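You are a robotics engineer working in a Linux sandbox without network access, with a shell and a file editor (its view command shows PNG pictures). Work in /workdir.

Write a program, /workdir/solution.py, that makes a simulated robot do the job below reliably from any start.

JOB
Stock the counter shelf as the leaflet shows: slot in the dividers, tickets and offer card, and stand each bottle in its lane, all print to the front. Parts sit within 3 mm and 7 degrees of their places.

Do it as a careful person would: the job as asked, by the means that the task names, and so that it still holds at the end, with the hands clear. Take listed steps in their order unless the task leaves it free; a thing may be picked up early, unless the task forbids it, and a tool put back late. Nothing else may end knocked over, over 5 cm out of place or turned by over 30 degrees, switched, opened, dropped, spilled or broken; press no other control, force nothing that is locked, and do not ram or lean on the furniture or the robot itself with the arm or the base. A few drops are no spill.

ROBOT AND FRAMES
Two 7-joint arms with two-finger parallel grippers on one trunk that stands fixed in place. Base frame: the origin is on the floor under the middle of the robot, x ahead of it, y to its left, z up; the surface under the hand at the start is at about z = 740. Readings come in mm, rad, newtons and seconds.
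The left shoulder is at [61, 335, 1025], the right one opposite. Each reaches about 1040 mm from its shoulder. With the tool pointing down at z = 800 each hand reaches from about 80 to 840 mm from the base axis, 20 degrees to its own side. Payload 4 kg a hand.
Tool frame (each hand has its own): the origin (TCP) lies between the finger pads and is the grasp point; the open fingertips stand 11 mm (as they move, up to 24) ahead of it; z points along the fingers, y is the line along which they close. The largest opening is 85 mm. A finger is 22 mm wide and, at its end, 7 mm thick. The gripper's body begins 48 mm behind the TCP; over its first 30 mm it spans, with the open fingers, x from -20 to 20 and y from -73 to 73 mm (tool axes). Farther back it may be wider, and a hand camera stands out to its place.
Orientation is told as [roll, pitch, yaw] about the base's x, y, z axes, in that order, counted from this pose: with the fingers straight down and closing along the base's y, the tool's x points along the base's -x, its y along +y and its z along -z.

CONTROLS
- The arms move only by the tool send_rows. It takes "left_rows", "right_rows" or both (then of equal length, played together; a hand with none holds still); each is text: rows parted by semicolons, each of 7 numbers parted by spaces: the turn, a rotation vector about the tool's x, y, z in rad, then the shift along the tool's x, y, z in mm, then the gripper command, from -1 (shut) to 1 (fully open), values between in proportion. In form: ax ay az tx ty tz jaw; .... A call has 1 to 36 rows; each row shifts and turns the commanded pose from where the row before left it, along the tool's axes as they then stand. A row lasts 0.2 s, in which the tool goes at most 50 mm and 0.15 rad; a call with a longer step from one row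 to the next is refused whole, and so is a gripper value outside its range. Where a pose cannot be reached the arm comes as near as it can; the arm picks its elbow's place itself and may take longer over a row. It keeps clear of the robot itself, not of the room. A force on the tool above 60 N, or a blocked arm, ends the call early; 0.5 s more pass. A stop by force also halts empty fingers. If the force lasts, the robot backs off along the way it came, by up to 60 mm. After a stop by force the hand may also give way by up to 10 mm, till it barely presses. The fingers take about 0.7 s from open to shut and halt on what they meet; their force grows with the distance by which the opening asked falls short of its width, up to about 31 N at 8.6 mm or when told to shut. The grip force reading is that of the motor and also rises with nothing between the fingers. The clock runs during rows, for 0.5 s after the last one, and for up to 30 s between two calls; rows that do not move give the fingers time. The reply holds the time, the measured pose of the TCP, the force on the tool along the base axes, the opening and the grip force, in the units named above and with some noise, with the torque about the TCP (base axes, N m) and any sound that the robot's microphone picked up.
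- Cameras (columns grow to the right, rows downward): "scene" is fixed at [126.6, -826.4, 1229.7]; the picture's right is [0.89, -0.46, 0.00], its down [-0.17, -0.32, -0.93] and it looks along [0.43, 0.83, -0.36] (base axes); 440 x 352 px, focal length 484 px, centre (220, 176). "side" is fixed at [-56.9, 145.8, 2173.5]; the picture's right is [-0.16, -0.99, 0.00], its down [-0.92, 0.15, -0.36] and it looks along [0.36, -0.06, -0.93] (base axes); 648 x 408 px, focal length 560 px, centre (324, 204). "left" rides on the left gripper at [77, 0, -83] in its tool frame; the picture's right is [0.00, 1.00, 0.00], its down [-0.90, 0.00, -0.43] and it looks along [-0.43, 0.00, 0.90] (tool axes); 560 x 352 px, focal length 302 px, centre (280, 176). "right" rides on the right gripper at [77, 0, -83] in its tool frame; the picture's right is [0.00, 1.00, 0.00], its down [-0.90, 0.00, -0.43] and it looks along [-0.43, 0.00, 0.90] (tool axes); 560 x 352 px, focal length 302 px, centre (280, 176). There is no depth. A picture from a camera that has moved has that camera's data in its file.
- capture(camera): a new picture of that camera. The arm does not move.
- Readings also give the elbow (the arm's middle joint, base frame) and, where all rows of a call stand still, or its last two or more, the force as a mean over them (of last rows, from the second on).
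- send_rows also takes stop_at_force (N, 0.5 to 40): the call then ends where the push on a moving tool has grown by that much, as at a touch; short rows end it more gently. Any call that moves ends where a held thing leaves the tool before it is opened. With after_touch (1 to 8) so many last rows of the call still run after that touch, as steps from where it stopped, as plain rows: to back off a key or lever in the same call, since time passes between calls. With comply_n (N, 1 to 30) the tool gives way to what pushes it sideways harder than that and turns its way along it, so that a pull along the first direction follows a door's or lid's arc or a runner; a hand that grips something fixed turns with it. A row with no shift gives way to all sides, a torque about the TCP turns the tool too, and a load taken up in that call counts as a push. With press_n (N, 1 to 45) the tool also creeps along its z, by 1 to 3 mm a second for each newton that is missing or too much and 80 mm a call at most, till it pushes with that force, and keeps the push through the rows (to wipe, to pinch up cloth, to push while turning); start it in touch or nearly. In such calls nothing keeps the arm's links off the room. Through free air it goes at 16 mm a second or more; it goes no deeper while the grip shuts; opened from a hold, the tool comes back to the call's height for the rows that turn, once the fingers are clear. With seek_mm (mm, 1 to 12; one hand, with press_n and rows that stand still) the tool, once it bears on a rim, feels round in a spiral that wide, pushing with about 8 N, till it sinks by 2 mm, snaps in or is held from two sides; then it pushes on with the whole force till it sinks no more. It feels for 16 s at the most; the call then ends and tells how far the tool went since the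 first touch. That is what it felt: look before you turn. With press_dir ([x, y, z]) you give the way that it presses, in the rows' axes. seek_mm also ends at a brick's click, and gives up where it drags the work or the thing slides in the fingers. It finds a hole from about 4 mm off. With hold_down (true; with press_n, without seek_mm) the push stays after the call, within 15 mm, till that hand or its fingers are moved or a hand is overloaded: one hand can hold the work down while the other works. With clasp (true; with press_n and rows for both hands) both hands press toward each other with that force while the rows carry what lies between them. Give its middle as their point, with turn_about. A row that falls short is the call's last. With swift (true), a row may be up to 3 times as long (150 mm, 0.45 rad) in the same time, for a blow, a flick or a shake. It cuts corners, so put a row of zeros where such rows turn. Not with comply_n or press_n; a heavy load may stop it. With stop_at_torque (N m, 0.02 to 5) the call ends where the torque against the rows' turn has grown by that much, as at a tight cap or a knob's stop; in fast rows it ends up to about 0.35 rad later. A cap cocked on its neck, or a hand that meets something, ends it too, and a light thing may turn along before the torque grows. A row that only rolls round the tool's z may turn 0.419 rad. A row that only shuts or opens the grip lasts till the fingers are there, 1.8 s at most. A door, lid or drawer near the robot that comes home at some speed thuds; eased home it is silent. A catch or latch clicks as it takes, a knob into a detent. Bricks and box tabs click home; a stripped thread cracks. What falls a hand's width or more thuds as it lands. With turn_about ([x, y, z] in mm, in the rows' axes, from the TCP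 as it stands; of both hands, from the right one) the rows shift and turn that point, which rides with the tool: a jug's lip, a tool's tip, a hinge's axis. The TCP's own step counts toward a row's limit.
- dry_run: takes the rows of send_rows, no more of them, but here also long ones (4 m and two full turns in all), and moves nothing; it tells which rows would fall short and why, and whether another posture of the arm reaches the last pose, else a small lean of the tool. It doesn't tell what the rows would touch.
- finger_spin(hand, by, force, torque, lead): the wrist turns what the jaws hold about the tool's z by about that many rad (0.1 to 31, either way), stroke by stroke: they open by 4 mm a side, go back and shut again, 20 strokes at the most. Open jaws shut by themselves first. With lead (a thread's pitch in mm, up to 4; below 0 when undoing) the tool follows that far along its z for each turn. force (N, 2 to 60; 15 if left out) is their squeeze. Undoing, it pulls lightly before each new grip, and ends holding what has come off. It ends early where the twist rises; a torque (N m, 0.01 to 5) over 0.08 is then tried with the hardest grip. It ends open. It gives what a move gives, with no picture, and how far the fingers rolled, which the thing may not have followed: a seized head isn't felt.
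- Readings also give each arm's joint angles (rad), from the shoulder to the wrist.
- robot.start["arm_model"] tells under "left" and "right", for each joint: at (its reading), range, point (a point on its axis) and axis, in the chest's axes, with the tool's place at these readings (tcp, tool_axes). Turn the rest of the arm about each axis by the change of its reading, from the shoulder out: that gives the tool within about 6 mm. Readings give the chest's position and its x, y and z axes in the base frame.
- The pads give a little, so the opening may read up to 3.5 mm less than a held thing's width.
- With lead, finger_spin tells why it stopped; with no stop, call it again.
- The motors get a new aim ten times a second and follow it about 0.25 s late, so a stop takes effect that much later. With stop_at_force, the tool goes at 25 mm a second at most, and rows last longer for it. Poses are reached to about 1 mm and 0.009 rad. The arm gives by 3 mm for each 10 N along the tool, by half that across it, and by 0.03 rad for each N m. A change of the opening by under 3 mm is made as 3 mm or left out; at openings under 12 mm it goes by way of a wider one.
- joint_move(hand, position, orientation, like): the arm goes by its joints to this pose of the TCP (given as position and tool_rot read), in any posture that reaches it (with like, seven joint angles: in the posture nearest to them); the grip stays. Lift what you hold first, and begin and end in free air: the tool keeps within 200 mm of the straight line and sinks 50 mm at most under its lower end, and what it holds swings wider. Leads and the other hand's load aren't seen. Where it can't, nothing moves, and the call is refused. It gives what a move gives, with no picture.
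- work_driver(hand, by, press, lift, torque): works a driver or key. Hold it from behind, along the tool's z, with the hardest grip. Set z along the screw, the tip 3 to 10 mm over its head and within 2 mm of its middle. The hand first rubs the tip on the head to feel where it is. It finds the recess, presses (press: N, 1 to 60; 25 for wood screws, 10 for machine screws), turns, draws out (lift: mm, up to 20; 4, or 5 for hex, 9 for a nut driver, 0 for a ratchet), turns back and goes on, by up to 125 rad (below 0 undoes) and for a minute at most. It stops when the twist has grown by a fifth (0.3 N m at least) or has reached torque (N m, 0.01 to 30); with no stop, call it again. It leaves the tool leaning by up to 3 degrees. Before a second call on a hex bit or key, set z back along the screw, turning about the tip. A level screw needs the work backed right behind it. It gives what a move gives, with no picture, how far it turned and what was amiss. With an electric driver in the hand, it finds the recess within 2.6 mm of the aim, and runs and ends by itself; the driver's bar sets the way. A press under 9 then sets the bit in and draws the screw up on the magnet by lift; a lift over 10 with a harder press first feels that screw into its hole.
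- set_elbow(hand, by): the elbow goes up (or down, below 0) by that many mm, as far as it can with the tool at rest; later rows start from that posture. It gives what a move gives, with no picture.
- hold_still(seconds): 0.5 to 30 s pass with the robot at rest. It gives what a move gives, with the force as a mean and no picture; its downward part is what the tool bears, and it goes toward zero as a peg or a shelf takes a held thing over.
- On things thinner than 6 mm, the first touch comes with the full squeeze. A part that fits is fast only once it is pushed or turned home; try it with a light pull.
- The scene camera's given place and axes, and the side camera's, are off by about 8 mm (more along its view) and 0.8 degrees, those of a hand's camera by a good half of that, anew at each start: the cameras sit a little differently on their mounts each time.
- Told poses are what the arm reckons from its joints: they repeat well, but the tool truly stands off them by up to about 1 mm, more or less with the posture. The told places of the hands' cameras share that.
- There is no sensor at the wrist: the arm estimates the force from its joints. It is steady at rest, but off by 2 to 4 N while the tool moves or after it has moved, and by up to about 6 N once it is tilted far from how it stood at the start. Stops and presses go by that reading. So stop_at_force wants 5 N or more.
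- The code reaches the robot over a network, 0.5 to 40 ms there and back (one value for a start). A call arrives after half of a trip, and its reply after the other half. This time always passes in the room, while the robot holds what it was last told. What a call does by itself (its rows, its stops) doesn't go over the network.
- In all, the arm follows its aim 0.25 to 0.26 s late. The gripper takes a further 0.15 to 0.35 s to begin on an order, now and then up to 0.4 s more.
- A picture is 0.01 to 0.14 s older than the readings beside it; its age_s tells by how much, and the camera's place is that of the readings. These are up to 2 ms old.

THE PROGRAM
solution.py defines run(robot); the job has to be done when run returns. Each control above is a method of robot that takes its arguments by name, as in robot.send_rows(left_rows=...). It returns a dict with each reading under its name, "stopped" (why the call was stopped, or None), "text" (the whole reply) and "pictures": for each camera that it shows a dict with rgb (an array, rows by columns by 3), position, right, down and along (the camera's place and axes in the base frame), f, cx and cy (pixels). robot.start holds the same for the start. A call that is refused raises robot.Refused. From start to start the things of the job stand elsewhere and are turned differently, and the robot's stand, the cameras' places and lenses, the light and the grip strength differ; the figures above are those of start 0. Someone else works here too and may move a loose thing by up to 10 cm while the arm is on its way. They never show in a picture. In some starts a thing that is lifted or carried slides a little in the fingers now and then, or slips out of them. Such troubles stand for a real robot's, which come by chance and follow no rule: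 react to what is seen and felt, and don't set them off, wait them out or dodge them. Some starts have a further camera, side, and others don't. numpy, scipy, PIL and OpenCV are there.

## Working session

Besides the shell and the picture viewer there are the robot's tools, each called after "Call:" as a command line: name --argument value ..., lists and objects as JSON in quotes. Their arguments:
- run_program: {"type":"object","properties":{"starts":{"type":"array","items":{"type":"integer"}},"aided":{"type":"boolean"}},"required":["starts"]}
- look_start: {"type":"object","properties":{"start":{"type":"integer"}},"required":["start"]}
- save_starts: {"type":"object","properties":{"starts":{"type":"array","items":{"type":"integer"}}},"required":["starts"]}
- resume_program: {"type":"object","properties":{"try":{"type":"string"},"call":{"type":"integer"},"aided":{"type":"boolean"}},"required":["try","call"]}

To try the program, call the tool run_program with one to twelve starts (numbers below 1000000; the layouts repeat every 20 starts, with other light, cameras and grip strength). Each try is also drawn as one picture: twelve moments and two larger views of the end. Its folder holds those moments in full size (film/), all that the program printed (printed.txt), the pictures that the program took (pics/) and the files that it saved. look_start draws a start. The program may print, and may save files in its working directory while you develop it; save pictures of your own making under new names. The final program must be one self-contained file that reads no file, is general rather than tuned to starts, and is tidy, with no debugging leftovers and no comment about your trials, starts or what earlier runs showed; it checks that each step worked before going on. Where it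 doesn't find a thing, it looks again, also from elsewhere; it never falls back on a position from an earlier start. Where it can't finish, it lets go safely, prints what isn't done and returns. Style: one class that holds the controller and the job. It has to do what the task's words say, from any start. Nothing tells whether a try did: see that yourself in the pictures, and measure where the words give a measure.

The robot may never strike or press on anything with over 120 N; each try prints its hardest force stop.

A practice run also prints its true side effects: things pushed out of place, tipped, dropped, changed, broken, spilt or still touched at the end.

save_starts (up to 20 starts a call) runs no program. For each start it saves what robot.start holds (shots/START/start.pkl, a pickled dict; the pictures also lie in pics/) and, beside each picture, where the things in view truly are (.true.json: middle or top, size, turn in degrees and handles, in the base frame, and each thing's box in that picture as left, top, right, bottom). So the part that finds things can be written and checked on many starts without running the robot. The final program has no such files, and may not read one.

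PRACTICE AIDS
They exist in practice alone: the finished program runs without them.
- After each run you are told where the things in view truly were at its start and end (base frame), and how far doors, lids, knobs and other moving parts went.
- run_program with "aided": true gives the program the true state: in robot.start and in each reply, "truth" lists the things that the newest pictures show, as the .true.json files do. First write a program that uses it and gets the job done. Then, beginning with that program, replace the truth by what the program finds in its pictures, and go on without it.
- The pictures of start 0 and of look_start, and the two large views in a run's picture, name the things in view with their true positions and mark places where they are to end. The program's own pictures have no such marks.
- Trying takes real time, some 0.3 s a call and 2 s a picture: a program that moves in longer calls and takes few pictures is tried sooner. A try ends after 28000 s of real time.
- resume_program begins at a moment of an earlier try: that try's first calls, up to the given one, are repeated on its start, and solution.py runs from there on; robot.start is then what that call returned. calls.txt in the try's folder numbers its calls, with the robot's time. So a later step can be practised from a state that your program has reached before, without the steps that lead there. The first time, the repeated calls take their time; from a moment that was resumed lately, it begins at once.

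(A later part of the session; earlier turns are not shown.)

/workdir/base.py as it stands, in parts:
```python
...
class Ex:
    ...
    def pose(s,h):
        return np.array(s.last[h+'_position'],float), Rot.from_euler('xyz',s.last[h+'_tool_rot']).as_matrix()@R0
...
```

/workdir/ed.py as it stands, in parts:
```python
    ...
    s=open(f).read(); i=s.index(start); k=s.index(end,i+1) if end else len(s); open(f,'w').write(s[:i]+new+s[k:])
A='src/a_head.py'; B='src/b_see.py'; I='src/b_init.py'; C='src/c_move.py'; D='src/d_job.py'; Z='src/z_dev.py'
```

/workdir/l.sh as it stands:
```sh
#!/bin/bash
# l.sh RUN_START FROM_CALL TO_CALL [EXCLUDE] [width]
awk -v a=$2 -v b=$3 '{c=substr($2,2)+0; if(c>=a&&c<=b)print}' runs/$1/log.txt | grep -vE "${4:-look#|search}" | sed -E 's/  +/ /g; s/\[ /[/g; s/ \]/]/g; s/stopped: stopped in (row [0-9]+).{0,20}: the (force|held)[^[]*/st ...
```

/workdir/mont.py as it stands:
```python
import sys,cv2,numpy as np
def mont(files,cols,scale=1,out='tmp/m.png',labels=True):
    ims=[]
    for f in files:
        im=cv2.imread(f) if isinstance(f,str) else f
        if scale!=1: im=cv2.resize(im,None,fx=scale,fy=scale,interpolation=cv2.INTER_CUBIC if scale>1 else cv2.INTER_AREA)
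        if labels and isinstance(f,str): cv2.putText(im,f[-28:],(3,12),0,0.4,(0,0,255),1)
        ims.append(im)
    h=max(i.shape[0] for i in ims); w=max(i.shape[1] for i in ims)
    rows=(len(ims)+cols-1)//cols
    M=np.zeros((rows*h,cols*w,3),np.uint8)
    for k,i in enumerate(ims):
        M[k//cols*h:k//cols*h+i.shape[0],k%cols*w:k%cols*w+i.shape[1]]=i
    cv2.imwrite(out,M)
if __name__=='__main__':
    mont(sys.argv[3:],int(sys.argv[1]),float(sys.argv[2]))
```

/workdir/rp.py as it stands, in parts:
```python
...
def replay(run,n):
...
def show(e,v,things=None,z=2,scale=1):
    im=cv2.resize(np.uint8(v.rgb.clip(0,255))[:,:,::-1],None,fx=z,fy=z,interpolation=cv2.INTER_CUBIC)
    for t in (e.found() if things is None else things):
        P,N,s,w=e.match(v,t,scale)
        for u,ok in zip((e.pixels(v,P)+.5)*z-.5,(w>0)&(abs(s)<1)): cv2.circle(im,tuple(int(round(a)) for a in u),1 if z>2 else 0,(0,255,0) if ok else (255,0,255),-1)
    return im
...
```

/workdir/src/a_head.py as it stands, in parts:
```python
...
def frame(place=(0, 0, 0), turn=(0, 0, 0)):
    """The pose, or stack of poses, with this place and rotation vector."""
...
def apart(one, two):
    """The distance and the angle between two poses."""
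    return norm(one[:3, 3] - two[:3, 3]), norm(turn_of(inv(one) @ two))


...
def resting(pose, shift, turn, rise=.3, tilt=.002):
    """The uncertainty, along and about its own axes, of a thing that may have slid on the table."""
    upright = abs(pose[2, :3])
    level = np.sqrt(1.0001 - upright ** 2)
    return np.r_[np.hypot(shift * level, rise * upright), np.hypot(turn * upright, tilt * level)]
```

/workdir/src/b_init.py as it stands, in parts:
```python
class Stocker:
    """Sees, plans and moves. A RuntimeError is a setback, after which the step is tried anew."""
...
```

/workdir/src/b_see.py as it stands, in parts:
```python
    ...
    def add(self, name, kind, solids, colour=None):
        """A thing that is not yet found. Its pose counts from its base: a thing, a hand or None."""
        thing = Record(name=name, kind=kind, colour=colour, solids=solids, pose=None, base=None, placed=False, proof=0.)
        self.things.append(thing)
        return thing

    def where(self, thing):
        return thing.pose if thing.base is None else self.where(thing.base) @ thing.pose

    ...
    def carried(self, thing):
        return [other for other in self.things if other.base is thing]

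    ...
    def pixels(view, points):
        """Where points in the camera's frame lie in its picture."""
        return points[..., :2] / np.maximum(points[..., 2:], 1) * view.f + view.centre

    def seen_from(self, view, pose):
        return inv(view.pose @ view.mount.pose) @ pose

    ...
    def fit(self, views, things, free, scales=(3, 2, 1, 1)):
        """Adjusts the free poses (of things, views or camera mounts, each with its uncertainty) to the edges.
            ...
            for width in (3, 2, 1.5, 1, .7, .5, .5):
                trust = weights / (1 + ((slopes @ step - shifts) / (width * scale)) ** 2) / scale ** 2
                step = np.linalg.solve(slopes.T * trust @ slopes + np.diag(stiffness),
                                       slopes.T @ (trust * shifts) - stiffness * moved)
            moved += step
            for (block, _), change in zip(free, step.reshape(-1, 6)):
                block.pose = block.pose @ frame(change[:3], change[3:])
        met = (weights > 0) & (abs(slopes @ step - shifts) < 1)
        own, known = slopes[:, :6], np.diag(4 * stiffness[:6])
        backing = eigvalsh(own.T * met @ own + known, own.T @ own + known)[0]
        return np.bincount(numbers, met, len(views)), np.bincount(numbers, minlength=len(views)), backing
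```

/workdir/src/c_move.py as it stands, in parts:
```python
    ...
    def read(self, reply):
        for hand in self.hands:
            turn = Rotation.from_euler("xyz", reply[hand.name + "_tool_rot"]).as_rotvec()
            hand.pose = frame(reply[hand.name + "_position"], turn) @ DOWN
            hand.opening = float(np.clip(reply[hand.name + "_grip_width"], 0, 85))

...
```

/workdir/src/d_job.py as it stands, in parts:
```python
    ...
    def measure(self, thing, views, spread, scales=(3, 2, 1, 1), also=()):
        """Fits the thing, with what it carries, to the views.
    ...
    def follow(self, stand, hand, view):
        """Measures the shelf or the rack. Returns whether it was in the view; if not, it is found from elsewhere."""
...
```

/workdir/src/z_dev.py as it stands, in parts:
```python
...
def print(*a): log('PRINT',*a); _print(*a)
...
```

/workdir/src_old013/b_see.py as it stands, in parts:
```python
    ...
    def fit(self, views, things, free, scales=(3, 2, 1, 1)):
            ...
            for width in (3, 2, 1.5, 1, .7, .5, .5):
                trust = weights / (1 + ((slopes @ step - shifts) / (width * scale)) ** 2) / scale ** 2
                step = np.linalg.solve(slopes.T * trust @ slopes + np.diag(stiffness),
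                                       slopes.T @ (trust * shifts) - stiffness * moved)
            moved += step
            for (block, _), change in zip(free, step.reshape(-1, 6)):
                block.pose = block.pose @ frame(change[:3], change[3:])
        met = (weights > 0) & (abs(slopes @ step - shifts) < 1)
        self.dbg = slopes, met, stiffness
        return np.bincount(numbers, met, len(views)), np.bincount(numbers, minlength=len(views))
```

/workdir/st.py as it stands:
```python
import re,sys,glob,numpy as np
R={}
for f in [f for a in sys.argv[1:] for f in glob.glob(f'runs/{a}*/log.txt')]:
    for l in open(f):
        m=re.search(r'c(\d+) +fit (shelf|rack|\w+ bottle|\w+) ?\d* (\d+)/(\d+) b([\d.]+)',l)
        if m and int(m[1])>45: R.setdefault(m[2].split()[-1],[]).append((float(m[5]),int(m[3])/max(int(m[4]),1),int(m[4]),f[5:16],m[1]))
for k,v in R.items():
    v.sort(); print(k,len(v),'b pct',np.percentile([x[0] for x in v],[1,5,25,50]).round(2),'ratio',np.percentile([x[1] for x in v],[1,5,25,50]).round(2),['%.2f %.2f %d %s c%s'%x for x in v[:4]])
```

View /workdir/tmp/m.png

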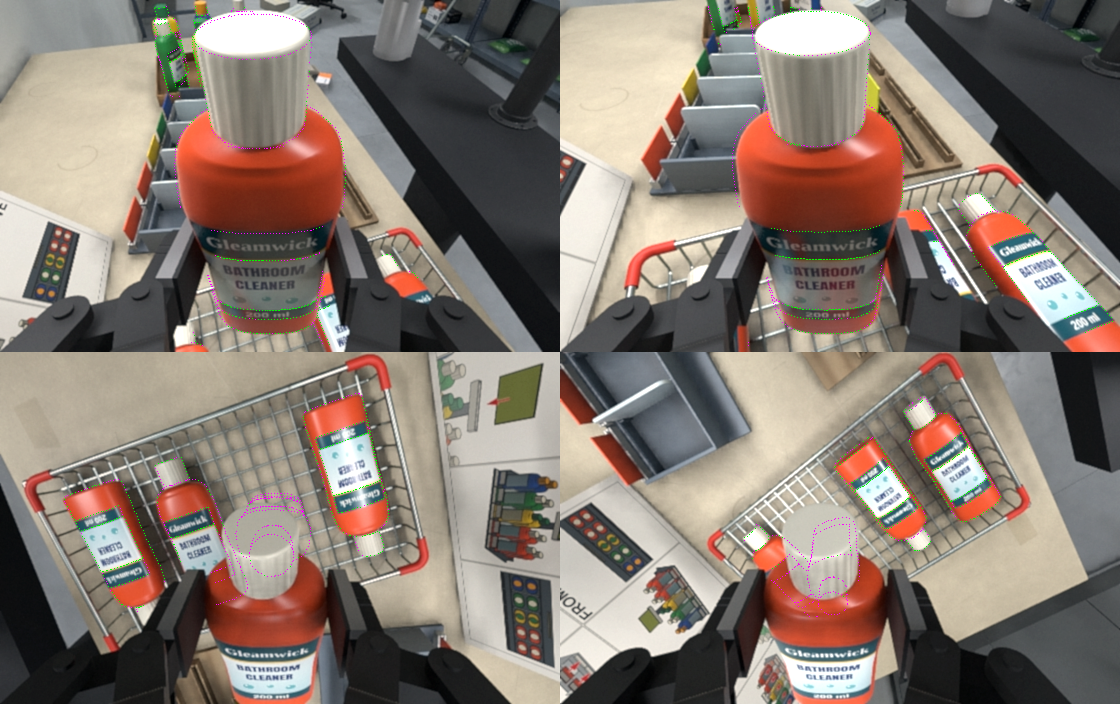

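```bash
cd /workdir && python st.py 015 | cut -c1-260; ./l.sh 015_start20 185 240 "search|LOWER|held" 100 | head -30; echo; ./l.sh 015_start23 121 135 "search" 100 | head -12; ./l.sh 015_start29 97 137 "search" 100 | grep -E "fit (shelf|rack)" | head -5
```

```text
shelf 451 b pct [0.02 0.03 0.06 0.27] ratio [0.37 0.46 0.52 0.67] ['0.02 0.49 2474 015_start23 c698', '0.02 0.52 2271 015_start23 c504', '0.02 0.52 2266 015_start23 c149', '0.02 0.52 2295 015_start23 c135']
divider 25 b pct [0.04 0.04 0.05 0.28] ratio [0.   0.01 0.04 0.78] ['0.04 0.00 80 015_start23 c330', '0.04 0.01 81 015_start23 c90', '0.04 0.01 80 015_start23 c97', '0.04 0.02 102 015_start23 c87']
rack 94 b pct [0.06 0.08 0.11 0.5 ] ratio [0.36 0.39 0.45 0.67] ['0.06 0.44 2613 015_start23 c755', '0.06 0.47 2417 015_start23 c755', '0.07 0.43 2641 015_start23 c728', '0.07 0.48 2411 015_start23 c728']
ticket 10 b pct [0.4  0.41 0.52 0.8 ] ratio [0.48 0.51 0.63 0.91] ['0.40 0.47 99 015_start29 c261', '0.42 0.58 92 015_start29 c206', '0.46 0.55 98 015_start29 c232', '0.69 0.81 94 015_start29 c293']
bottle 31 b pct [0.01 0.02 0.18 0.4 ] ratio [0.03 0.05 0.66 0.68] ['0.01 0.03 337 015_start20 c377', '0.02 0.02 287 015_start29 c360', '0.02 0.08 267 015_start20 c370', '0.06 0.08 126 015_start29 c354']
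c187 look#31 right [360.2 -49.1 850.1] y-84.0 t11.3 w 14.8 q567 [0.9 1.2 0.1] model 0.4 s0.00
c187 fit rack 577/776 b0.65 d [-0.2 0.6 -0.4] [-0. 0.1 -0.2] 
c199 look#32 right [635.8 -49.3 974.3] y85.3 t11.4 w 2.0 q567 [0.1 1.3 -2.1] model -2.1 s0.59
c199 fit shelf 1165/1318 b0.50 d [0.5 1.3 0.3] [-0.1 0. -0.1] Terr [-1.3 0.1 0.4] -0 tt0
c204 look#33 right [635.2 -50.9 843.] y85.3 t11.4 w 2.0 q567 [0.1 1. -2.1] model -2.1 s0.37
c204 fit shelf 686/910 b0.29 d [-0. -0.2 0.1] [-0.1 -0.2 0.1] Terr [-0.9 0.4 0.3] 0 tt0
c208 look#34 right [485.8 51.5 1019.3] y-15.4 t0.2 w 2.0 q567 [0.8 1.7 1.7] model 2.0 s0.53
c211 look#35 right [581. 32. 1033.9] y-134.7 t17.3 w 2.0 q567 [0.5 1.2 -0.1] model 0.1 s0.38
c211 fit shelf 2398/2702 b0.79 d [-2.1 -6.8 -3.] [0. 0.3 3.1] [576.6 26.7 739.5] y175.0 t0.0 Terr [-
c211 fit shelf 1382/2806 b0.05 d [-1.5 -4.4 -2.9] [0. 0. 2.5] [578.9 52.5 739.4] y175.1 t0.2 Terr [1
c211 fit shelf 1268/2826 b0.03 d [-1.6 -4.9 -0.6] [-0.1 0. -1.4] [580.1 65.5 739.4] y175.0 t0.1 Terr
c211 fit shelf 1206/2513 b0.04 d [-1.8 5.2 -1.] [-0. 0.1 -1.2] [574. -5.1 739.3] y175.1 t0.0 Terr [-
c211 fit shelf 2390/2693 b0.78 d [13. 8.7 -1.] [-0. 0.1 -14.7] [576.7 26.7 739.5] y175.0 t0.0 Terr [
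c211 fit shelf 1263/2824 b0.03 d [-0. 2.4 -3.1] [-0.1 0.3 3.1] [580. 65.5 739.4] y175.0 t0.1 Terr [3
c211 fit shelf 1378/2809 b0.04 d [-0.7 -0.5 -3.1] [-0.1 0.3 3.1] [578.9 52.4 739.4] y175.0 t0.1 Terr
c211 fit shelf 2400/2704 b0.79 d [-2.1 9.2 -3.] [0. 0.3 3.1] [576.6 26.7 739.5] y175.0 t0.0 Terr [-0
c211 fit shelf 1207/2508 b0.03 d [-3.9 9. -3.1] [0. 0.3 3.1] [574. -5. 739.3] y175.1 t0.0 Terr [-3.1
c211 fit shelf 1148/2513 b0.05 d [-4.3 0.1 -3.2] [-0. 0.3 3.1] [573.4 -12.1 739.3] y175.1 t0.1 Terr 
c211 fit shelf 1369/2327 b0.28 d [-5.9 13.6 -3.1] [0. 0.3 3.1] [570.8 -41.5 739.3] y175.0 t0.0
c214 look#36 right [636.7 -50.9 973.3] y85.2 t11.0 w 2.0 q567 [0.1 1.3 -2.1] model -2.1 s0.60
c214 fit shelf 1140/1297 b0.53 d [0.5 0.5 0.2] [-0.1 0. -0.1] Terr [-0.9 0.1 0.3] -0 tt0
c219 look#37 right [635.4 -50.6 843.2] y85.1 t11.4 w 2.0 q567 [0.1 1. -2.1] model -2.1 s0.36
c219 fit shelf 664/896 b0.26 d [0.2 -0.3 0.1] [-0.1 -0. 0.] Terr [-1. 0.4 0.3] -0 tt0
c223 look#38 right [472.1 48.8 1014.4] y-61.1 t16.9 w 2.0 q567 [0.7 1.1 0.8] model 1.1 s0.00
c226 look#39 right [606.5 -10. 1030.6] y-163.5 t17.7 w 2.0 q567 [0.4 1.2 -0.5] model -0.4 s0.36
c226 fit shelf 2240/2512 b0.83 d [1.3 0.2 0.1] [0.2 0.1 -0.1] [576.7 26.5 740.2] y175.1 t0.1 Terr [-
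c226 fit shelf 2247/2515 b0.84 d [-5.5 4.5 -1.1] [0.1 0.2 13.4] [576.7 26.5 740.2] y175.1 t0.1 Terr 
c226 fit shelf 1676/2846 b0.28 d [-1. 8.4 -0.1] [0.1 0.1 1.6] [582.5 94.4 740.2] y175.1 t0.1
c226 fit shelf 1298/2779 b0.05 d [1.2 -2.9 0.] [0. 0.1 -0.1] [581.1 77.4 740.2] y175.2 t0.1
c226 fit shelf 1333/2694 b0.03 d [1.2 -2.5 -0.] [0. 0.1 -0.1] [579.7 61.1 740.2] y175.1 t0.1 Terr [2

c121 held w 2.7 Terr [-0.7 0.4 0.2] -0 tt0
c124 look#25 right [524.6 -67. 989.2] y12.9 t11.3 w 2.7 q567 [1. 1.4 2.1] model 2.6 s0.69
c124 fit shelf 563/819 b0.53 d [0.3 0.9 -0.1] [-0.1 0. -0.1] Terr [0.7 2.3 0.4] -0 tt0
c129 look#26 right [524.4 -67.5 865.1] y12.8 t11.6 w 2.7 q567 [1.2 1.2 1.9] model 2.4 s0.58
c129 fit shelf 638/923 b0.28 d [-0.3 -0.3 0.6] [0.1 0. 0.] Terr [0.6 1.6 1.] -0 tt0
c132 look#27 right [428.8 -8.8 1019.7] y-14.8 t0.2 w 2.7 q567 [0.8 1.6 1.6] model 2.0 s0.27
c135 look#28 right [506.1 -11.8 1033.4] y-120.6 t17.2 w 2.7 q567 [0.5 1.1 0.] model 0.3 s0.00
c135 fit shelf 1953/2433 b0.62 d [3.9 -3.7 2.5] [0.2 -0.5 -1.2] [519.7 -33.2 742.2] y13.0 t0.5 Terr 
c135 fit shelf 1954/2437 b0.62 d [2.6 17.2 2.1] [0.1 -0.4 -2.4] [519.7 -33.2 742.2] y13.0 t0.5 Terr 
c135 fit shelf 1230/2604 b0.04 d [-6.3 -6.2 4.8] [0. -0.5 -7.6] [512.2 -1.1 743.3] y12.9 t0.4 Terr [
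c135 fit shelf 1949/2437 b0.61 d [-8.7 -5.4 3.] [0.1 -0.3 -10.] [519.8 -33.2 742.2] y13.0 t0.5 Terr 
c135 fit shelf 1009/2158 b0.08 d [2.5 -14. 3.2] [0. -0.5 -1.2] [532.7 -90.1 742.9] y12.9 t0.4
c97 fit shelf 928/1074 b0.78 d [0.7 -0.5 0.6] [0.1 -0. 0.] Terr [-0.9 1.3 0.7] 0 tt0
c101 fit rack 1059/1184 b0.79 d [0.2 -0. 0.4] [0.2 0.1 0.] 
c113 fit shelf 637/803 b0.63 d [-0.5 1. 0.4] [0. 0.2 0.1] Terr [-0.9 2.4 0.5] 0 tt0
c118 fit shelf 883/1067 b0.72 d [-0.2 -0.2 0.8] [0. 0.1 -0.1] Terr [-1.3 2.3 0.9] 0 tt0
c128 fit shelf 911/1095 b0.28 d [0.4 -0.7 0.8] [-0. 0. 0.] Terr [-1.1 1.6 0.9] 0 tt0
```

```bash
cd /workdir && cat > t11.py <<'E'
from rp import *
import random,re
src=open('src/b_see.py').read().replace("        own, known =","        self.dbg = slopes, met, stiffness\n        own, known =")
exec('class S2(Stocker):\n'+src); Stocker.fit=S2.fit
def back(e,cols):
    s,m,st=e.dbg; own=s[:,cols]; pr=np.diag(st[cols])*4
    return eigvalsh(own.T*m@own+pr,own.T@own+pr)[0]
T=[];F=[]
for run in sys.argv[1:]:
  log=open(f'runs/{run}/log.txt').read(); seen=set()
  for n,name in re.findall(r'look#(\d+).*\n(?:.*(?:LOAD|fit \w+ bottle).*\n)*.*fit (shelf|rack) \d+/\d+ b[\d.]+ d \[[^]]*\] \[[^]]*\] +(?:Terr|\n)',log):
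    n=int(n); e,v=replay(run,n); st=e.by[name]; key=tuple((e.hand.pose[:3,3]/8).round())
    if key in seen: continue
    seen.add(key); p0=st.pose.copy(); sp=resting(p0,3,.02,.7,.003)
    m,t,b=e.fit([v],[st]+e.carried(st),[(st,sp)]); p1=st.pose.copy()
    T.append((back(e,[0,1]),back(e,[0,1,5]),b,m.sum()/t.sum(),int(run[-2:]),n))
    for d in ((0,12,0),(0,-25,0),(0,40,0)):
        st.pose=p1@frame(d); g=st.pose; m,t,b=e.fit([v],[st]+e.carried(st),[(st,sp)])
        if apart(st.pose,g)[0]<4 and m.sum()>.4*t.sum()+25: F.append((back(e,[0,1]),back(e,[0,1,5]),b,m.sum()/t.sum(),int(run[-2:]),n))
T=np.array(T);F=np.array(F); print(len(T),len(F)); print('true low\n',T[np.argsort(T[:,0])[:5]]); print('false high\n',F[np.argsort(-F[:,0])[:5]]); print(np.percentile(F[:,:4],[50,90,97],axis=0))
E
export OMP_NUM_THREADS=1 OPENBLAS_NUM_THREADS=1; (python t11.py 015_start20 015_start23 > tmp/a.txt &  python t11.py 015_start29 > tmp/b.txt; wait); cat tmp/a.txt tmp/b.txt
```

```text
62 97
true low
 [[  0.28   0.28   0.22   0.67  23.    83.  ]
 [  0.36   0.36   0.35   0.72  23.    18.  ]
 [  0.36   0.36   0.35   0.74  23.    22.  ]
 [  0.38   0.33   0.2    0.49  23.   172.  ]
 [  0.45   0.45   0.28   0.69  23.    26.  ]]
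false high
 [[ 0.27  0.26  0.23  0.51 20.   27.  ]
 [ 0.24  0.19  0.19  0.48 20.   51.  ]
 [ 0.19  0.19  0.19  0.54 20.   23.  ]
 [ 0.19  0.19  0.18  0.54 23.   14.  ]
 [ 0.19  0.19  0.18  0.74 23.   11.  ]]
[[0.08 0.08 0.07 0.55]
 [0.15 0.15 0.15 0.67]
 [0.19 0.19 0.18 0.74]]
37 51
true low
 [[ 0.49  0.46  0.45  0.68 29.   50.  ]
 [ 0.51  0.48  0.47  0.71 29.   46.  ]
 [ 0.57  0.5   0.46  0.68 29.   49.  ]
 [ 0.59  0.57  0.56  0.69 29.   44.  ]
 [ 0.62  0.61  0.42  0.77 29.   31.  ]]
false high
 [[ 0.21  0.21  0.21  0.61 29.   19.  ]
 [ 0.18  0.18  0.18  0.56 29.   15.  ]
 [ 0.16  0.16  0.16  0.61 29.   32.  ]
 [ 0.16  0.13  0.06  0.44 29.   33.  ]
 [ 0.13  0.13  0.13  0.59 29.   26.  ]]
[[0.06 0.06 0.06 0.52]
 [0.13 0.13 0.12 0.64]
 [0.17 0.17 0.17 0.67]]
```

```bash
cd /workdir && grep -B2 "fit ticket" runs/015_start29/log.txt | grep -oE "look#[0-9]+" | tr '\n' ' '; python - <<'E'
from rp import *
import re
ims=[]
log=open('runs/015_start29/log.txt').read()
for n,name in re.findall(r'look#(\d+).*\n.*\n.*fit (ticket \d)',log)[:3]:
    e,v=replay('015_start29',int(n)); t=e.by[name]; e.follow(e.shelf,e.hand,v); e.measure(t,[v],np.array([.5, 1.5, 2, .06, .02, .005]))
    c=e.pixels(v,e.seen_from(v,e.where(t))[:3,3]).astype(int); im=show(e,v,[t],z=4); ims.append(im[max(0,c[1]*4-120):c[1]*4+200,max(0,c[0]*4-220):c[0]*4+220].copy())
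mont(ims,3,1,'tmp/m.png')
E
```

```text
look#35 look#39 look#43 look#47 look#51 
```

View /workdir/tmp/m.png

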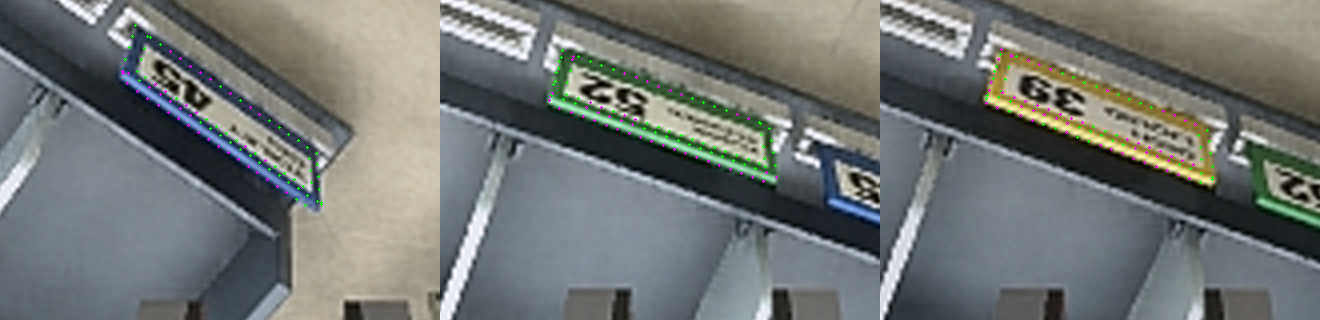

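View /workdir/runs/015_start23/film.png

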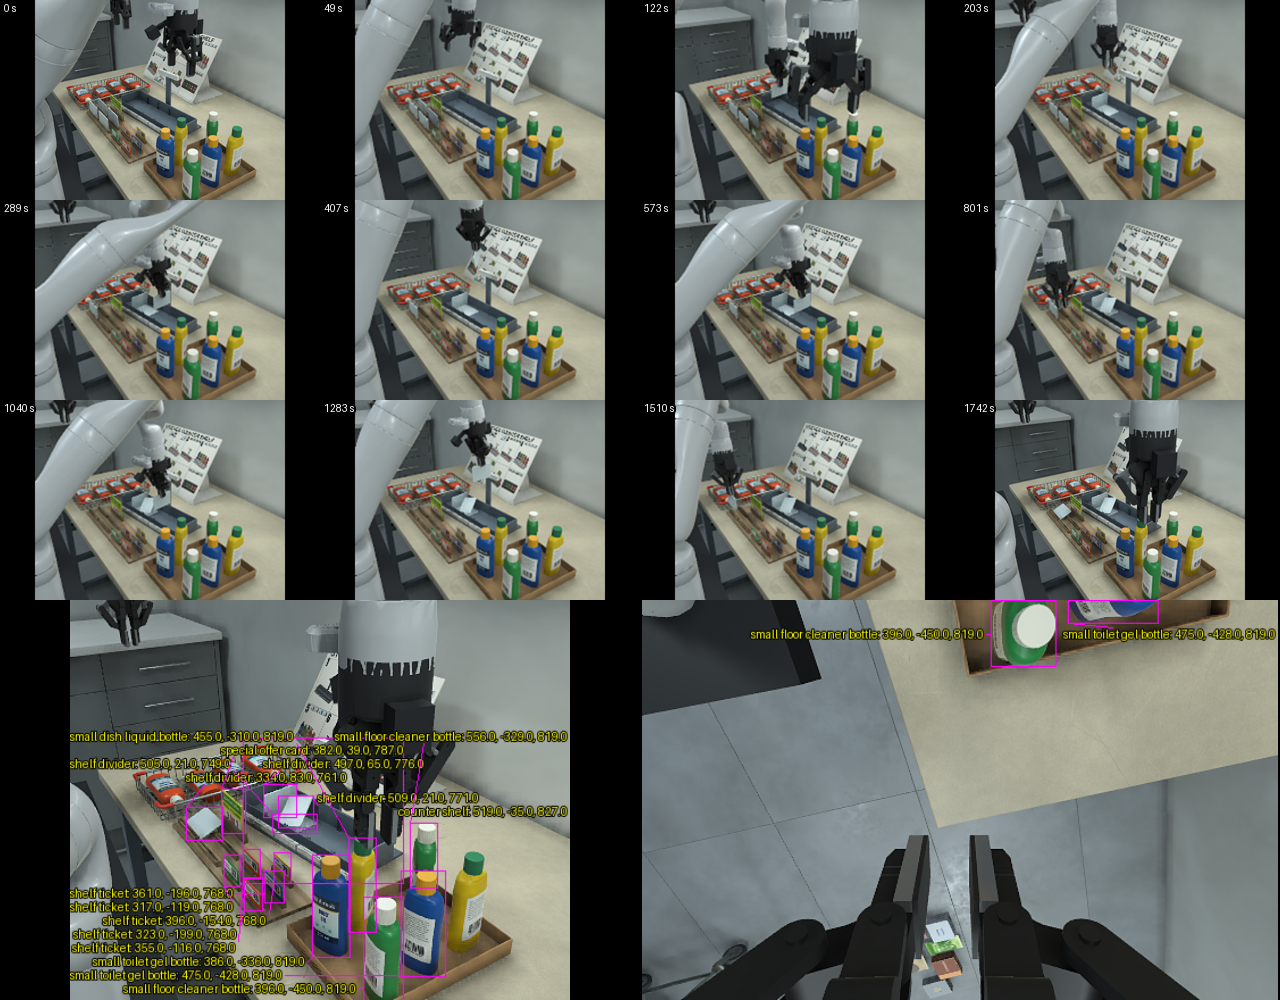

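```bash
cd /workdir && ls && wc -l src/*.py && cat src/a_head.py
```

```text
base.py
build.py
dev.py
e1.py
e2.py
e3.py
e4.py
ed.py
fitbottle.py
fitrack.py
fitshelf.py
kin.py
l.sh
lg.sh
mont.py
pics
rp.py
runs
sfm.py
shots
solution.py
src
src_old008
src_old011
src_old013
st.py
start0
sv.py
t1.py
t10.py
t11.py
t12.py
t13.py
t2.py
t3.py
t4.py
t5.py
t6.py
t7.py
t8.py
t9.py
tmp
truth.py
vis.py
  278 src/a_head.py
   19 src/b_init.py
  218 src/b_see.py
  193 src/c_move.py
  446 src/d_job.py
    3 src/x_reds.py
    7 src/x_shots.py
   76 src/z_dev.py
 1240 total
"""Stocks the counter shelf: dividers, tickets, two rows of bottles and the offer card.

Every thing is a model of coloured convex solids. It is found in the hand cameras' pictures by
its colours and measured by its edges: before it is gripped, in the hand, and in its place.
Lengths are in mm, angles in rad and poses are 4 x 4 matrices. A thing's own x points to its
back, y to its left as seen from the front, and z up; a part's origin is where it is gripped.
"""
from contextlib import suppress
from itertools import chain, islice, product
from types import SimpleNamespace as Record

import cv2
import numpy as np
from numpy.linalg import inv, norm
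from scipy.linalg import eigvalsh
from scipy.ndimage import gaussian_filter1d
from scipy.optimize import linear_sum_assignment
from scipy.spatial import ConvexHull
from scipy.spatial.transform import Rotation

DEG = np.pi / 180
UP = np.array([0., 0., 1.])
TABLE = 740.
SIDES = {"left": 1, "right": -1}
DOWN = np.diag([-1., 1., -1., 1.])
UPPER_ARM, FOREARM, WRIST = 420.8, 314.4, 309.5
CAMERA, SIGHT = np.array([77., 0., -83.]), np.array([-.429, 0., .903])

# Colours of faces that look up, in a picture balanced on the table top.
TOP, SLATE, WHITE, GREY, BLACK = (190, 180, 160), (84, 93, 105), (230, 228, 222), (150, 150, 148), (35, 35, 35)
WOOD, GROOVE, CLEAR, LABEL, LIME = (122, 100, 76), (70, 57, 42), (200, 209, 213), (195, 207, 210), (195, 200, 60)
# Body, cap and label band of each product; its ticket has the body's colour.
PRODUCTS = {"blue": ((50, 78, 142), (222, 162, 52), (55, 60, 85)),
            "green": ((54, 128, 65), WHITE, (62, 78, 45)),
            "yellow": ((200, 167, 38), (64, 134, 94), (122, 96, 55)),
            "red": ((205, 82, 52), WHITE, (58, 85, 93))}

# The leaflet's plan, from left to right, and the shelf's measures.
LANES = ("blue", "green", "yellow", "red", "red")
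PITCH, ROW, FLOOR, RAIL, POST, POST_TOP = 68.2, 20.6, 8., -66.1, 66.26, 174.
# Thickness, width and height of the flat parts, and their slots (x, y) in the rack.
PLATES = {"divider": (3.15, 84.3, 56.), "ticket": (2.4, 55.5, 40.), "card": (2.2, 94.5, 78.)}
SLOTS = {"divider": ((-38.1, 139.2), (0, 139.2), (-38.1, 37.2), (0, 37.2)),
         "ticket": ((-38.1, -65), (0, -65), (-38.1, -145.1), (0, -145.1), (38.1, -105)),
         "card": ((38.1, 88.3),)}
PINCH = 10.
# Height, half depth and half width of the bottle's body; the heights of its waist and cap, and the cap's radius.
PROFILE = np.array([(0, 14.8, 26), (3, 16.4, 27.8), (25, 16.3, 27.7), (65, 15.6, 26.3), (100, 16.7, 27.3),
                    (112, 15.8, 25.9), (120, 15.3, 23.8), (124.5, 14.6, 19), (128, 12.6, 13.5)])
WAIST, CAP, CAP_RADIUS = 65., 139., 12.8
# For each kind of part: how far its underside lies below its origin, how far over its place it is lined up,
# how deep it then goes between walls, and how early it may bear.
KINDS = {"divider": Record(drop=46, hover=54, depth=42, slack=14),
         "ticket": Record(drop=30, hover=48, depth=11, slack=4),
         "card": Record(drop=68, hover=36, depth=13, slack=4),
         "bottle": Record(drop=CAP, hover=68, depth=56, slack=9)}
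# For each way to hold a part: the opening before the grip, the least one in it, and the tool's turns about the
# part's z and leans from it, in degrees. The hand's camera rides on top of a tool that leans forward.
HOLDS = {"edge": Record(gap=15, least=1, turns=(90, 270), leans=np.arange(-1, 4) * 11.25),
         "cap": Record(gap=40, least=20, turns=range(0, 360, 15), leans=np.arange(-1, 6) * 11.25),
         "waist": Record(gap=63, least=46, turns=(0, 180), leans=(-45, 70, 80, 90))}


def frame(place=(0, 0, 0), turn=(0, 0, 0)):
    """The pose, or stack of poses, with this place and rotation vector."""
    place, turn = np.broadcast_arrays(np.asarray(place, float), np.asarray(turn, float))
    pose = np.zeros(place.shape[:-1] + (4, 4))
    pose[..., :3, :3] = Rotation.from_rotvec(turn.reshape(-1, 3).copy()).as_matrix().reshape(place.shape + (3,))
    pose[..., :3, 3], pose[..., 3, 3] = place, 1
    return pose


def apply(pose, points):
    return points @ np.swapaxes(pose[..., :3, :3], -1, -2) + pose[..., None, :3, 3]


def turn_of(pose):
    return Rotation.from_matrix(pose[:3, :3]).as_rotvec()


def yaw_of(pose):
    return np.arctan2(-pose[0, 1], pose[1, 1])


def unit(vectors):
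    return vectors / (norm(vectors, axis=-1, keepdims=True) + 1e-9)


def raised(pose, by):
    return frame(by * UP) @ pose


def apart(one, two):
    """The distance and the angle between two poses."""
    return norm(one[:3, 3] - two[:3, 3]), norm(turn_of(inv(one) @ two))


def between(start, end, step, long_way=False):
    """Poses along a straight line, slow at both ends, that turn about the vertical and tilt on the way."""
    quaternion = Rotation.from_matrix(end[:3, :3] @ start[:3, :3].T).as_quat(canonical=True)
    spin = 2 * np.arctan2(*quaternion[2:])
    tilt = turn_of(frame(turn=-spin * UP) @ end @ inv(start))
    if long_way and abs(spin) > 1e-3:
        spin -= 2 * np.pi * np.sign(spin)
    shift = end[:3, 3] - start[:3, 3]
    count = int(np.ceil(1.5 * max(norm(shift), 320 * np.hypot(spin, norm(tilt))) / step + 1e-6))
    progress = np.arange(1, count + 1)[:, None] / count
    progress = progress ** 2 * (3 - 2 * progress)
    poses = frame(turn=progress * spin * UP) @ frame(turn=progress * tilt) @ start
    poses[:, :3, 3] = start[:3, 3] + progress * shift
    return poses


def solid(points, colour):
    """The convex hull of the points: its planes, and its edges with the two faces beside each."""
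    points = np.array(points, float)
    hull = ConvexHull(points)
    planes, face = np.unique(hull.equations.round(5), axis=0, return_inverse=True)
    face = face.ravel()
    edges = np.array([(*np.delete(corners, k), face[i], face[other]) for i, corners in enumerate(hull.simplices)
                      for k, other in enumerate(hull.neighbors[i]) if face[i] < face[other]])
    sharp = (planes[edges[:, 2], :3] * planes[edges[:, 3], :3]).sum(1) < .6
    return Record(points=points, planes=planes, edges=edges[:, :2], faces=edges[:, 2:], sharp=sharp, colour=colour,
                  triangles=points[hull.simplices], normals=hull.equations[:, :3])


def box(xs, ys, zs, colour):
    return solid(list(product(xs, ys, zs)), colour)


def holder(x, y, heights, width, length, mouth, inner):
    """A white holder with a slot along y; the measures are half measures."""
    along, slot = (y - length, y + length), (x - 1.28, x + 1.28)
    solids = [box(slot, (y - inner, y + inner), (heights[0], heights[0] + 2), BLACK)]
    for side in (-1, 1):
        solids += [box((x + side * mouth, x + side * width), along, heights, WHITE),
                   box((x + side * 1.28, x + side * mouth), along, (heights[0], heights[1] - 1.2), GREY),
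                   box(slot, (y + side * inner, y + side * length), heights, WHITE)]
    return solids


def shelf_solids():
    solids = [box((-73.8, 73.8), (-172.8, 172.8), (0, FLOOR), SLATE),
              box((-46.3, -42.65), (-169.15, 169.15), (FLOOR, 25.7), SLATE),
              box((42.65, 46.3), (-169.15, 169.15), (FLOOR, 49.7), SLATE),
              box((62.8, 69.8), (-11.8, 11.8), (FLOOR, 156.8), SLATE),
              *holder(POST, 0, (156.8, POST_TOP), 5.6, 52.4, 2.9, 48.6)]
    for lane in range(-2, 3):
        solids += holder(RAIL, lane * PITCH, (FLOOR, 18.7), 4.46, 32, 2.53, 30.1)
    for side in (-1, 1):
        solids.append(box((-46.3, 46.3), (side * 169.15, side * 172.8), (FLOOR, 49.7), SLATE))
        for y in (np.arange(4) - 1.5) * PITCH:
            rib = y + side * 2.9, y + side * 4.5
            solids += [box((-42.65, -38.15), rib, (FLOOR, 25.9), SLATE), box((38.15, 42.65), rib, (FLOOR, 39.8), SLATE)]
    return solids


def rack_solids():
    solids = [box((-54.3, 50.2), (-191.2, 191.2), (0, FLOOR), WOOD)]
    for kind, width, length, top in (("divider", 5.2, 46.6, 20.5), ("ticket", 4.4, 32.5, 20.5), ("card", 4.4, 52.1, 31.5)):
        for x, y in SLOTS[kind]:
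            along, slot = (y - length, y + length), PLATES[kind][0] / 2 + 1.4
            solids += [box((x + side * slot, x + side * width), along, (FLOOR, top), WOOD) for side in (-1, 1)]
            solids.append(box((x - slot, x + slot), along, (FLOOR, top - 1.5), GROOVE))
    return solids


def plate_solids(kind, colour):
    """A divider with its round corners, or a ticket or card with the panel printed on its front."""
    thickness, width, height = PLATES[kind]
    radius = 4 if kind == "divider" else 0
    bends = {(radius * (1 - np.cos(a)), radius * (1 - np.sin(a))) for a in (0, np.pi / 4, np.pi / 2)}
    solids = [solid([(x * thickness / 2, y * (width / 2 - dy), PINCH - height / 2 + z * (height / 2 - dz))
                     for x, y, z in product((-1, 1), repeat=3) for dy, dz in bends], colour)]
    if kind != "divider":
        half, top, bottom, ink = (25, 3, 28, (205, 203, 198)) if kind == "ticket" else (44, 3, 22, (75, 145, 65))
        solids.append(box((-thickness / 2 - .15, 0), (-half, half), (PINCH - bottom, PINCH - top), ink))
    return solids


def bottle_solids(body, cap, band):
    """The two halves of the waisted body, the cap, the plain back label and the banded front label."""
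    def rings(heights, angles, swell=0.):
        depth, width = (np.interp(heights, PROFILE[:, 0], PROFILE[:, k]) + swell for k in (1, 2))
        x, y = (np.sign(wave) * abs(wave) ** .73 for wave in (np.cos(angles), np.sin(angles)))
        return [(d * a, w * b, z - CAP) for z, d, w in zip(heights, depth, width) for a, b in zip(x, y)]

    around, label = (np.arange(24) + .5) * 15 * DEG, np.linspace(-53, 53, 9) * DEG
    return [solid(rings(PROFILE[:4, 0], around), body), solid(rings(PROFILE[3:, 0], around), body),
            solid([(CAP_RADIUS * np.cos(a), CAP_RADIUS * np.sin(a), z) for a in around for z in (-11, 11.2)], cap),
            solid(rings((24.5, 65), label, .3), WHITE), solid(rings((65, 97.9), label, .3), WHITE),
            *(solid(rings(heights, label + np.pi, .3), colour)
              for heights, colour in (((24.5, 35.4), band), ((35.4, 80.4), LABEL), ((80.4, 97.9), band)))]


def fingertip(opening):
    """How far the fingertips stand ahead of the TCP."""
    return np.sqrt(57.15 ** 2 - (opening / 2 - 4.9) ** 2) - 32


def hand_solids(opening):
    """The gripper with its camera, in the tool's frame."""
    half, tip = opening / 2, fingertip(opening)
    solids = [box((-38, 38), (-45, 45), (-78, -WRIST), BLACK), box((40, 104), (-25, 25), (-70, -125), BLACK)]
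    for side, (width, section) in product((-1, 1), (
            (11, ((half, tip), (half + 7.5, tip), (half, tip - 38), (half + 14, tip - 38))),
            (14, ((half, tip - 38), (half + 15, tip - 38), (half + 31, tip - 60), (half, tip - 60))),
            (20, ((half - 2, tip - 50), (half + 16, tip - 50), (half + 31, tip - 62), (half / 3 + 58, -80), (5, -80))))):
        solids.append(solid([(x, side * y, z) for x in (-width, width) for y, z in section], BLACK))
    return solids


def skin(solids, spacing):
    """Points all over the solids' surfaces, for collision checks."""
    points = []
    for a, b, c in np.concatenate([part.triangles for part in solids]):
        count = int(max(norm(b - a), norm(c - a), norm(c - b)) / spacing) + 1
        i, k = np.triu_indices(count + 1)
        points.append(a + (np.outer(i, b - a) + np.outer(count - k, c - a)) / count)
    points = np.concatenate([part.points for part in solids] + points)
    return points[np.unique((points * 1.4 / spacing).round(), axis=0, return_index=True)[1]]


def vertices(thing):
    return np.concatenate([part.points for part in thing.solids])


def lying(pose):
    return pose[2, 2] < .5


def hold_for(part, pose):
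    return HOLDS["edge" if part.kind in PLATES else "waist" if lying(pose) else "cap"]


def grips(hold):
    """Tool poses in a part's frame, and a cost for each."""
    turn, lean = np.array(list(product(hold.turns, hold.leans))).T * DEG
    level, costs = 8 * np.cos(lean) + 11 * abs(np.sin(lean)) - 9.5, lean ** 2 + .25 * np.sin(turn) ** 2
    if hold is HOLDS["waist"]:
        level, costs = np.full(len(lean), WAIST - CAP), np.cos(lean) ** 2 / 2
    return (frame(np.outer(level, UP), np.outer(turn, UP)) @ frame(turn=np.outer(lean, (0, 1, 0))) @ DOWN
            @ frame((8 - fingertip(hold.gap - 14)) * UP)), costs


def surface_spots(solids, count, rng):
    """Points on the open surface with their normals and colours; small patches get more than their share."""
    spots = []
    for part in solids:
        a, b, c = part.triangles.transpose(1, 0, 2)
        area = norm(np.cross(b - a, c - a), axis=1) / 2
        chosen = rng.choice(len(area), int(area.sum() / 8) + 1, p=area / area.sum())
        points = np.einsum("nk,nkd->nd", rng.dirichlet((1, 1, 1), len(chosen)), part.triangles[chosen])
        spots.append(np.c_[points, part.normals[chosen], np.tile(part.colour, (len(chosen), 1))])
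    spots = np.concatenate(spots)
    for part, out in product(solids, (.1, 4)):
        spots = spots[((spots[:, :3] + out * spots[:, 3:6]) @ part.planes[:, :3].T + part.planes[:, 3]).max(1) > 0]
    spots = spots[spots[:, 5] > -.5]
    _, group, sizes = np.unique(spots[:, 6:], axis=0, return_inverse=True, return_counts=True)
    share = sizes[group.ravel()] ** -.5
    return spots[rng.choice(len(spots), count, p=share / share.sum())]


def likeness(rgb, colour):
    """From 0 to 1: how much each pixel looks like this colour, in light or in shade."""
    total = rgb.sum(-1, keepdims=True) + 15
    tint = (np.array(colour, np.float32) + 5) / (sum(colour) + 15)
    off = (((rgb + 5) / total - tint) ** 2).sum(-1) / (.03 + .2 * norm(tint - 1 / 3)) ** 2
    return np.exp(-.5 * (off + (np.log(total[..., 0] / (.8 * sum(colour) + 15)) / .35) ** 2))


def resting(pose, shift, turn, rise=.3, tilt=.002):
    """The uncertainty, along and about its own axes, of a thing that may have slid on the table."""
    upright = abs(pose[2, :3])
    level = np.sqrt(1.0001 - upright ** 2)
    return np.r_[np.hypot(shift * level, rise * upright), np.hypot(turn * upright, tilt * level)]
```

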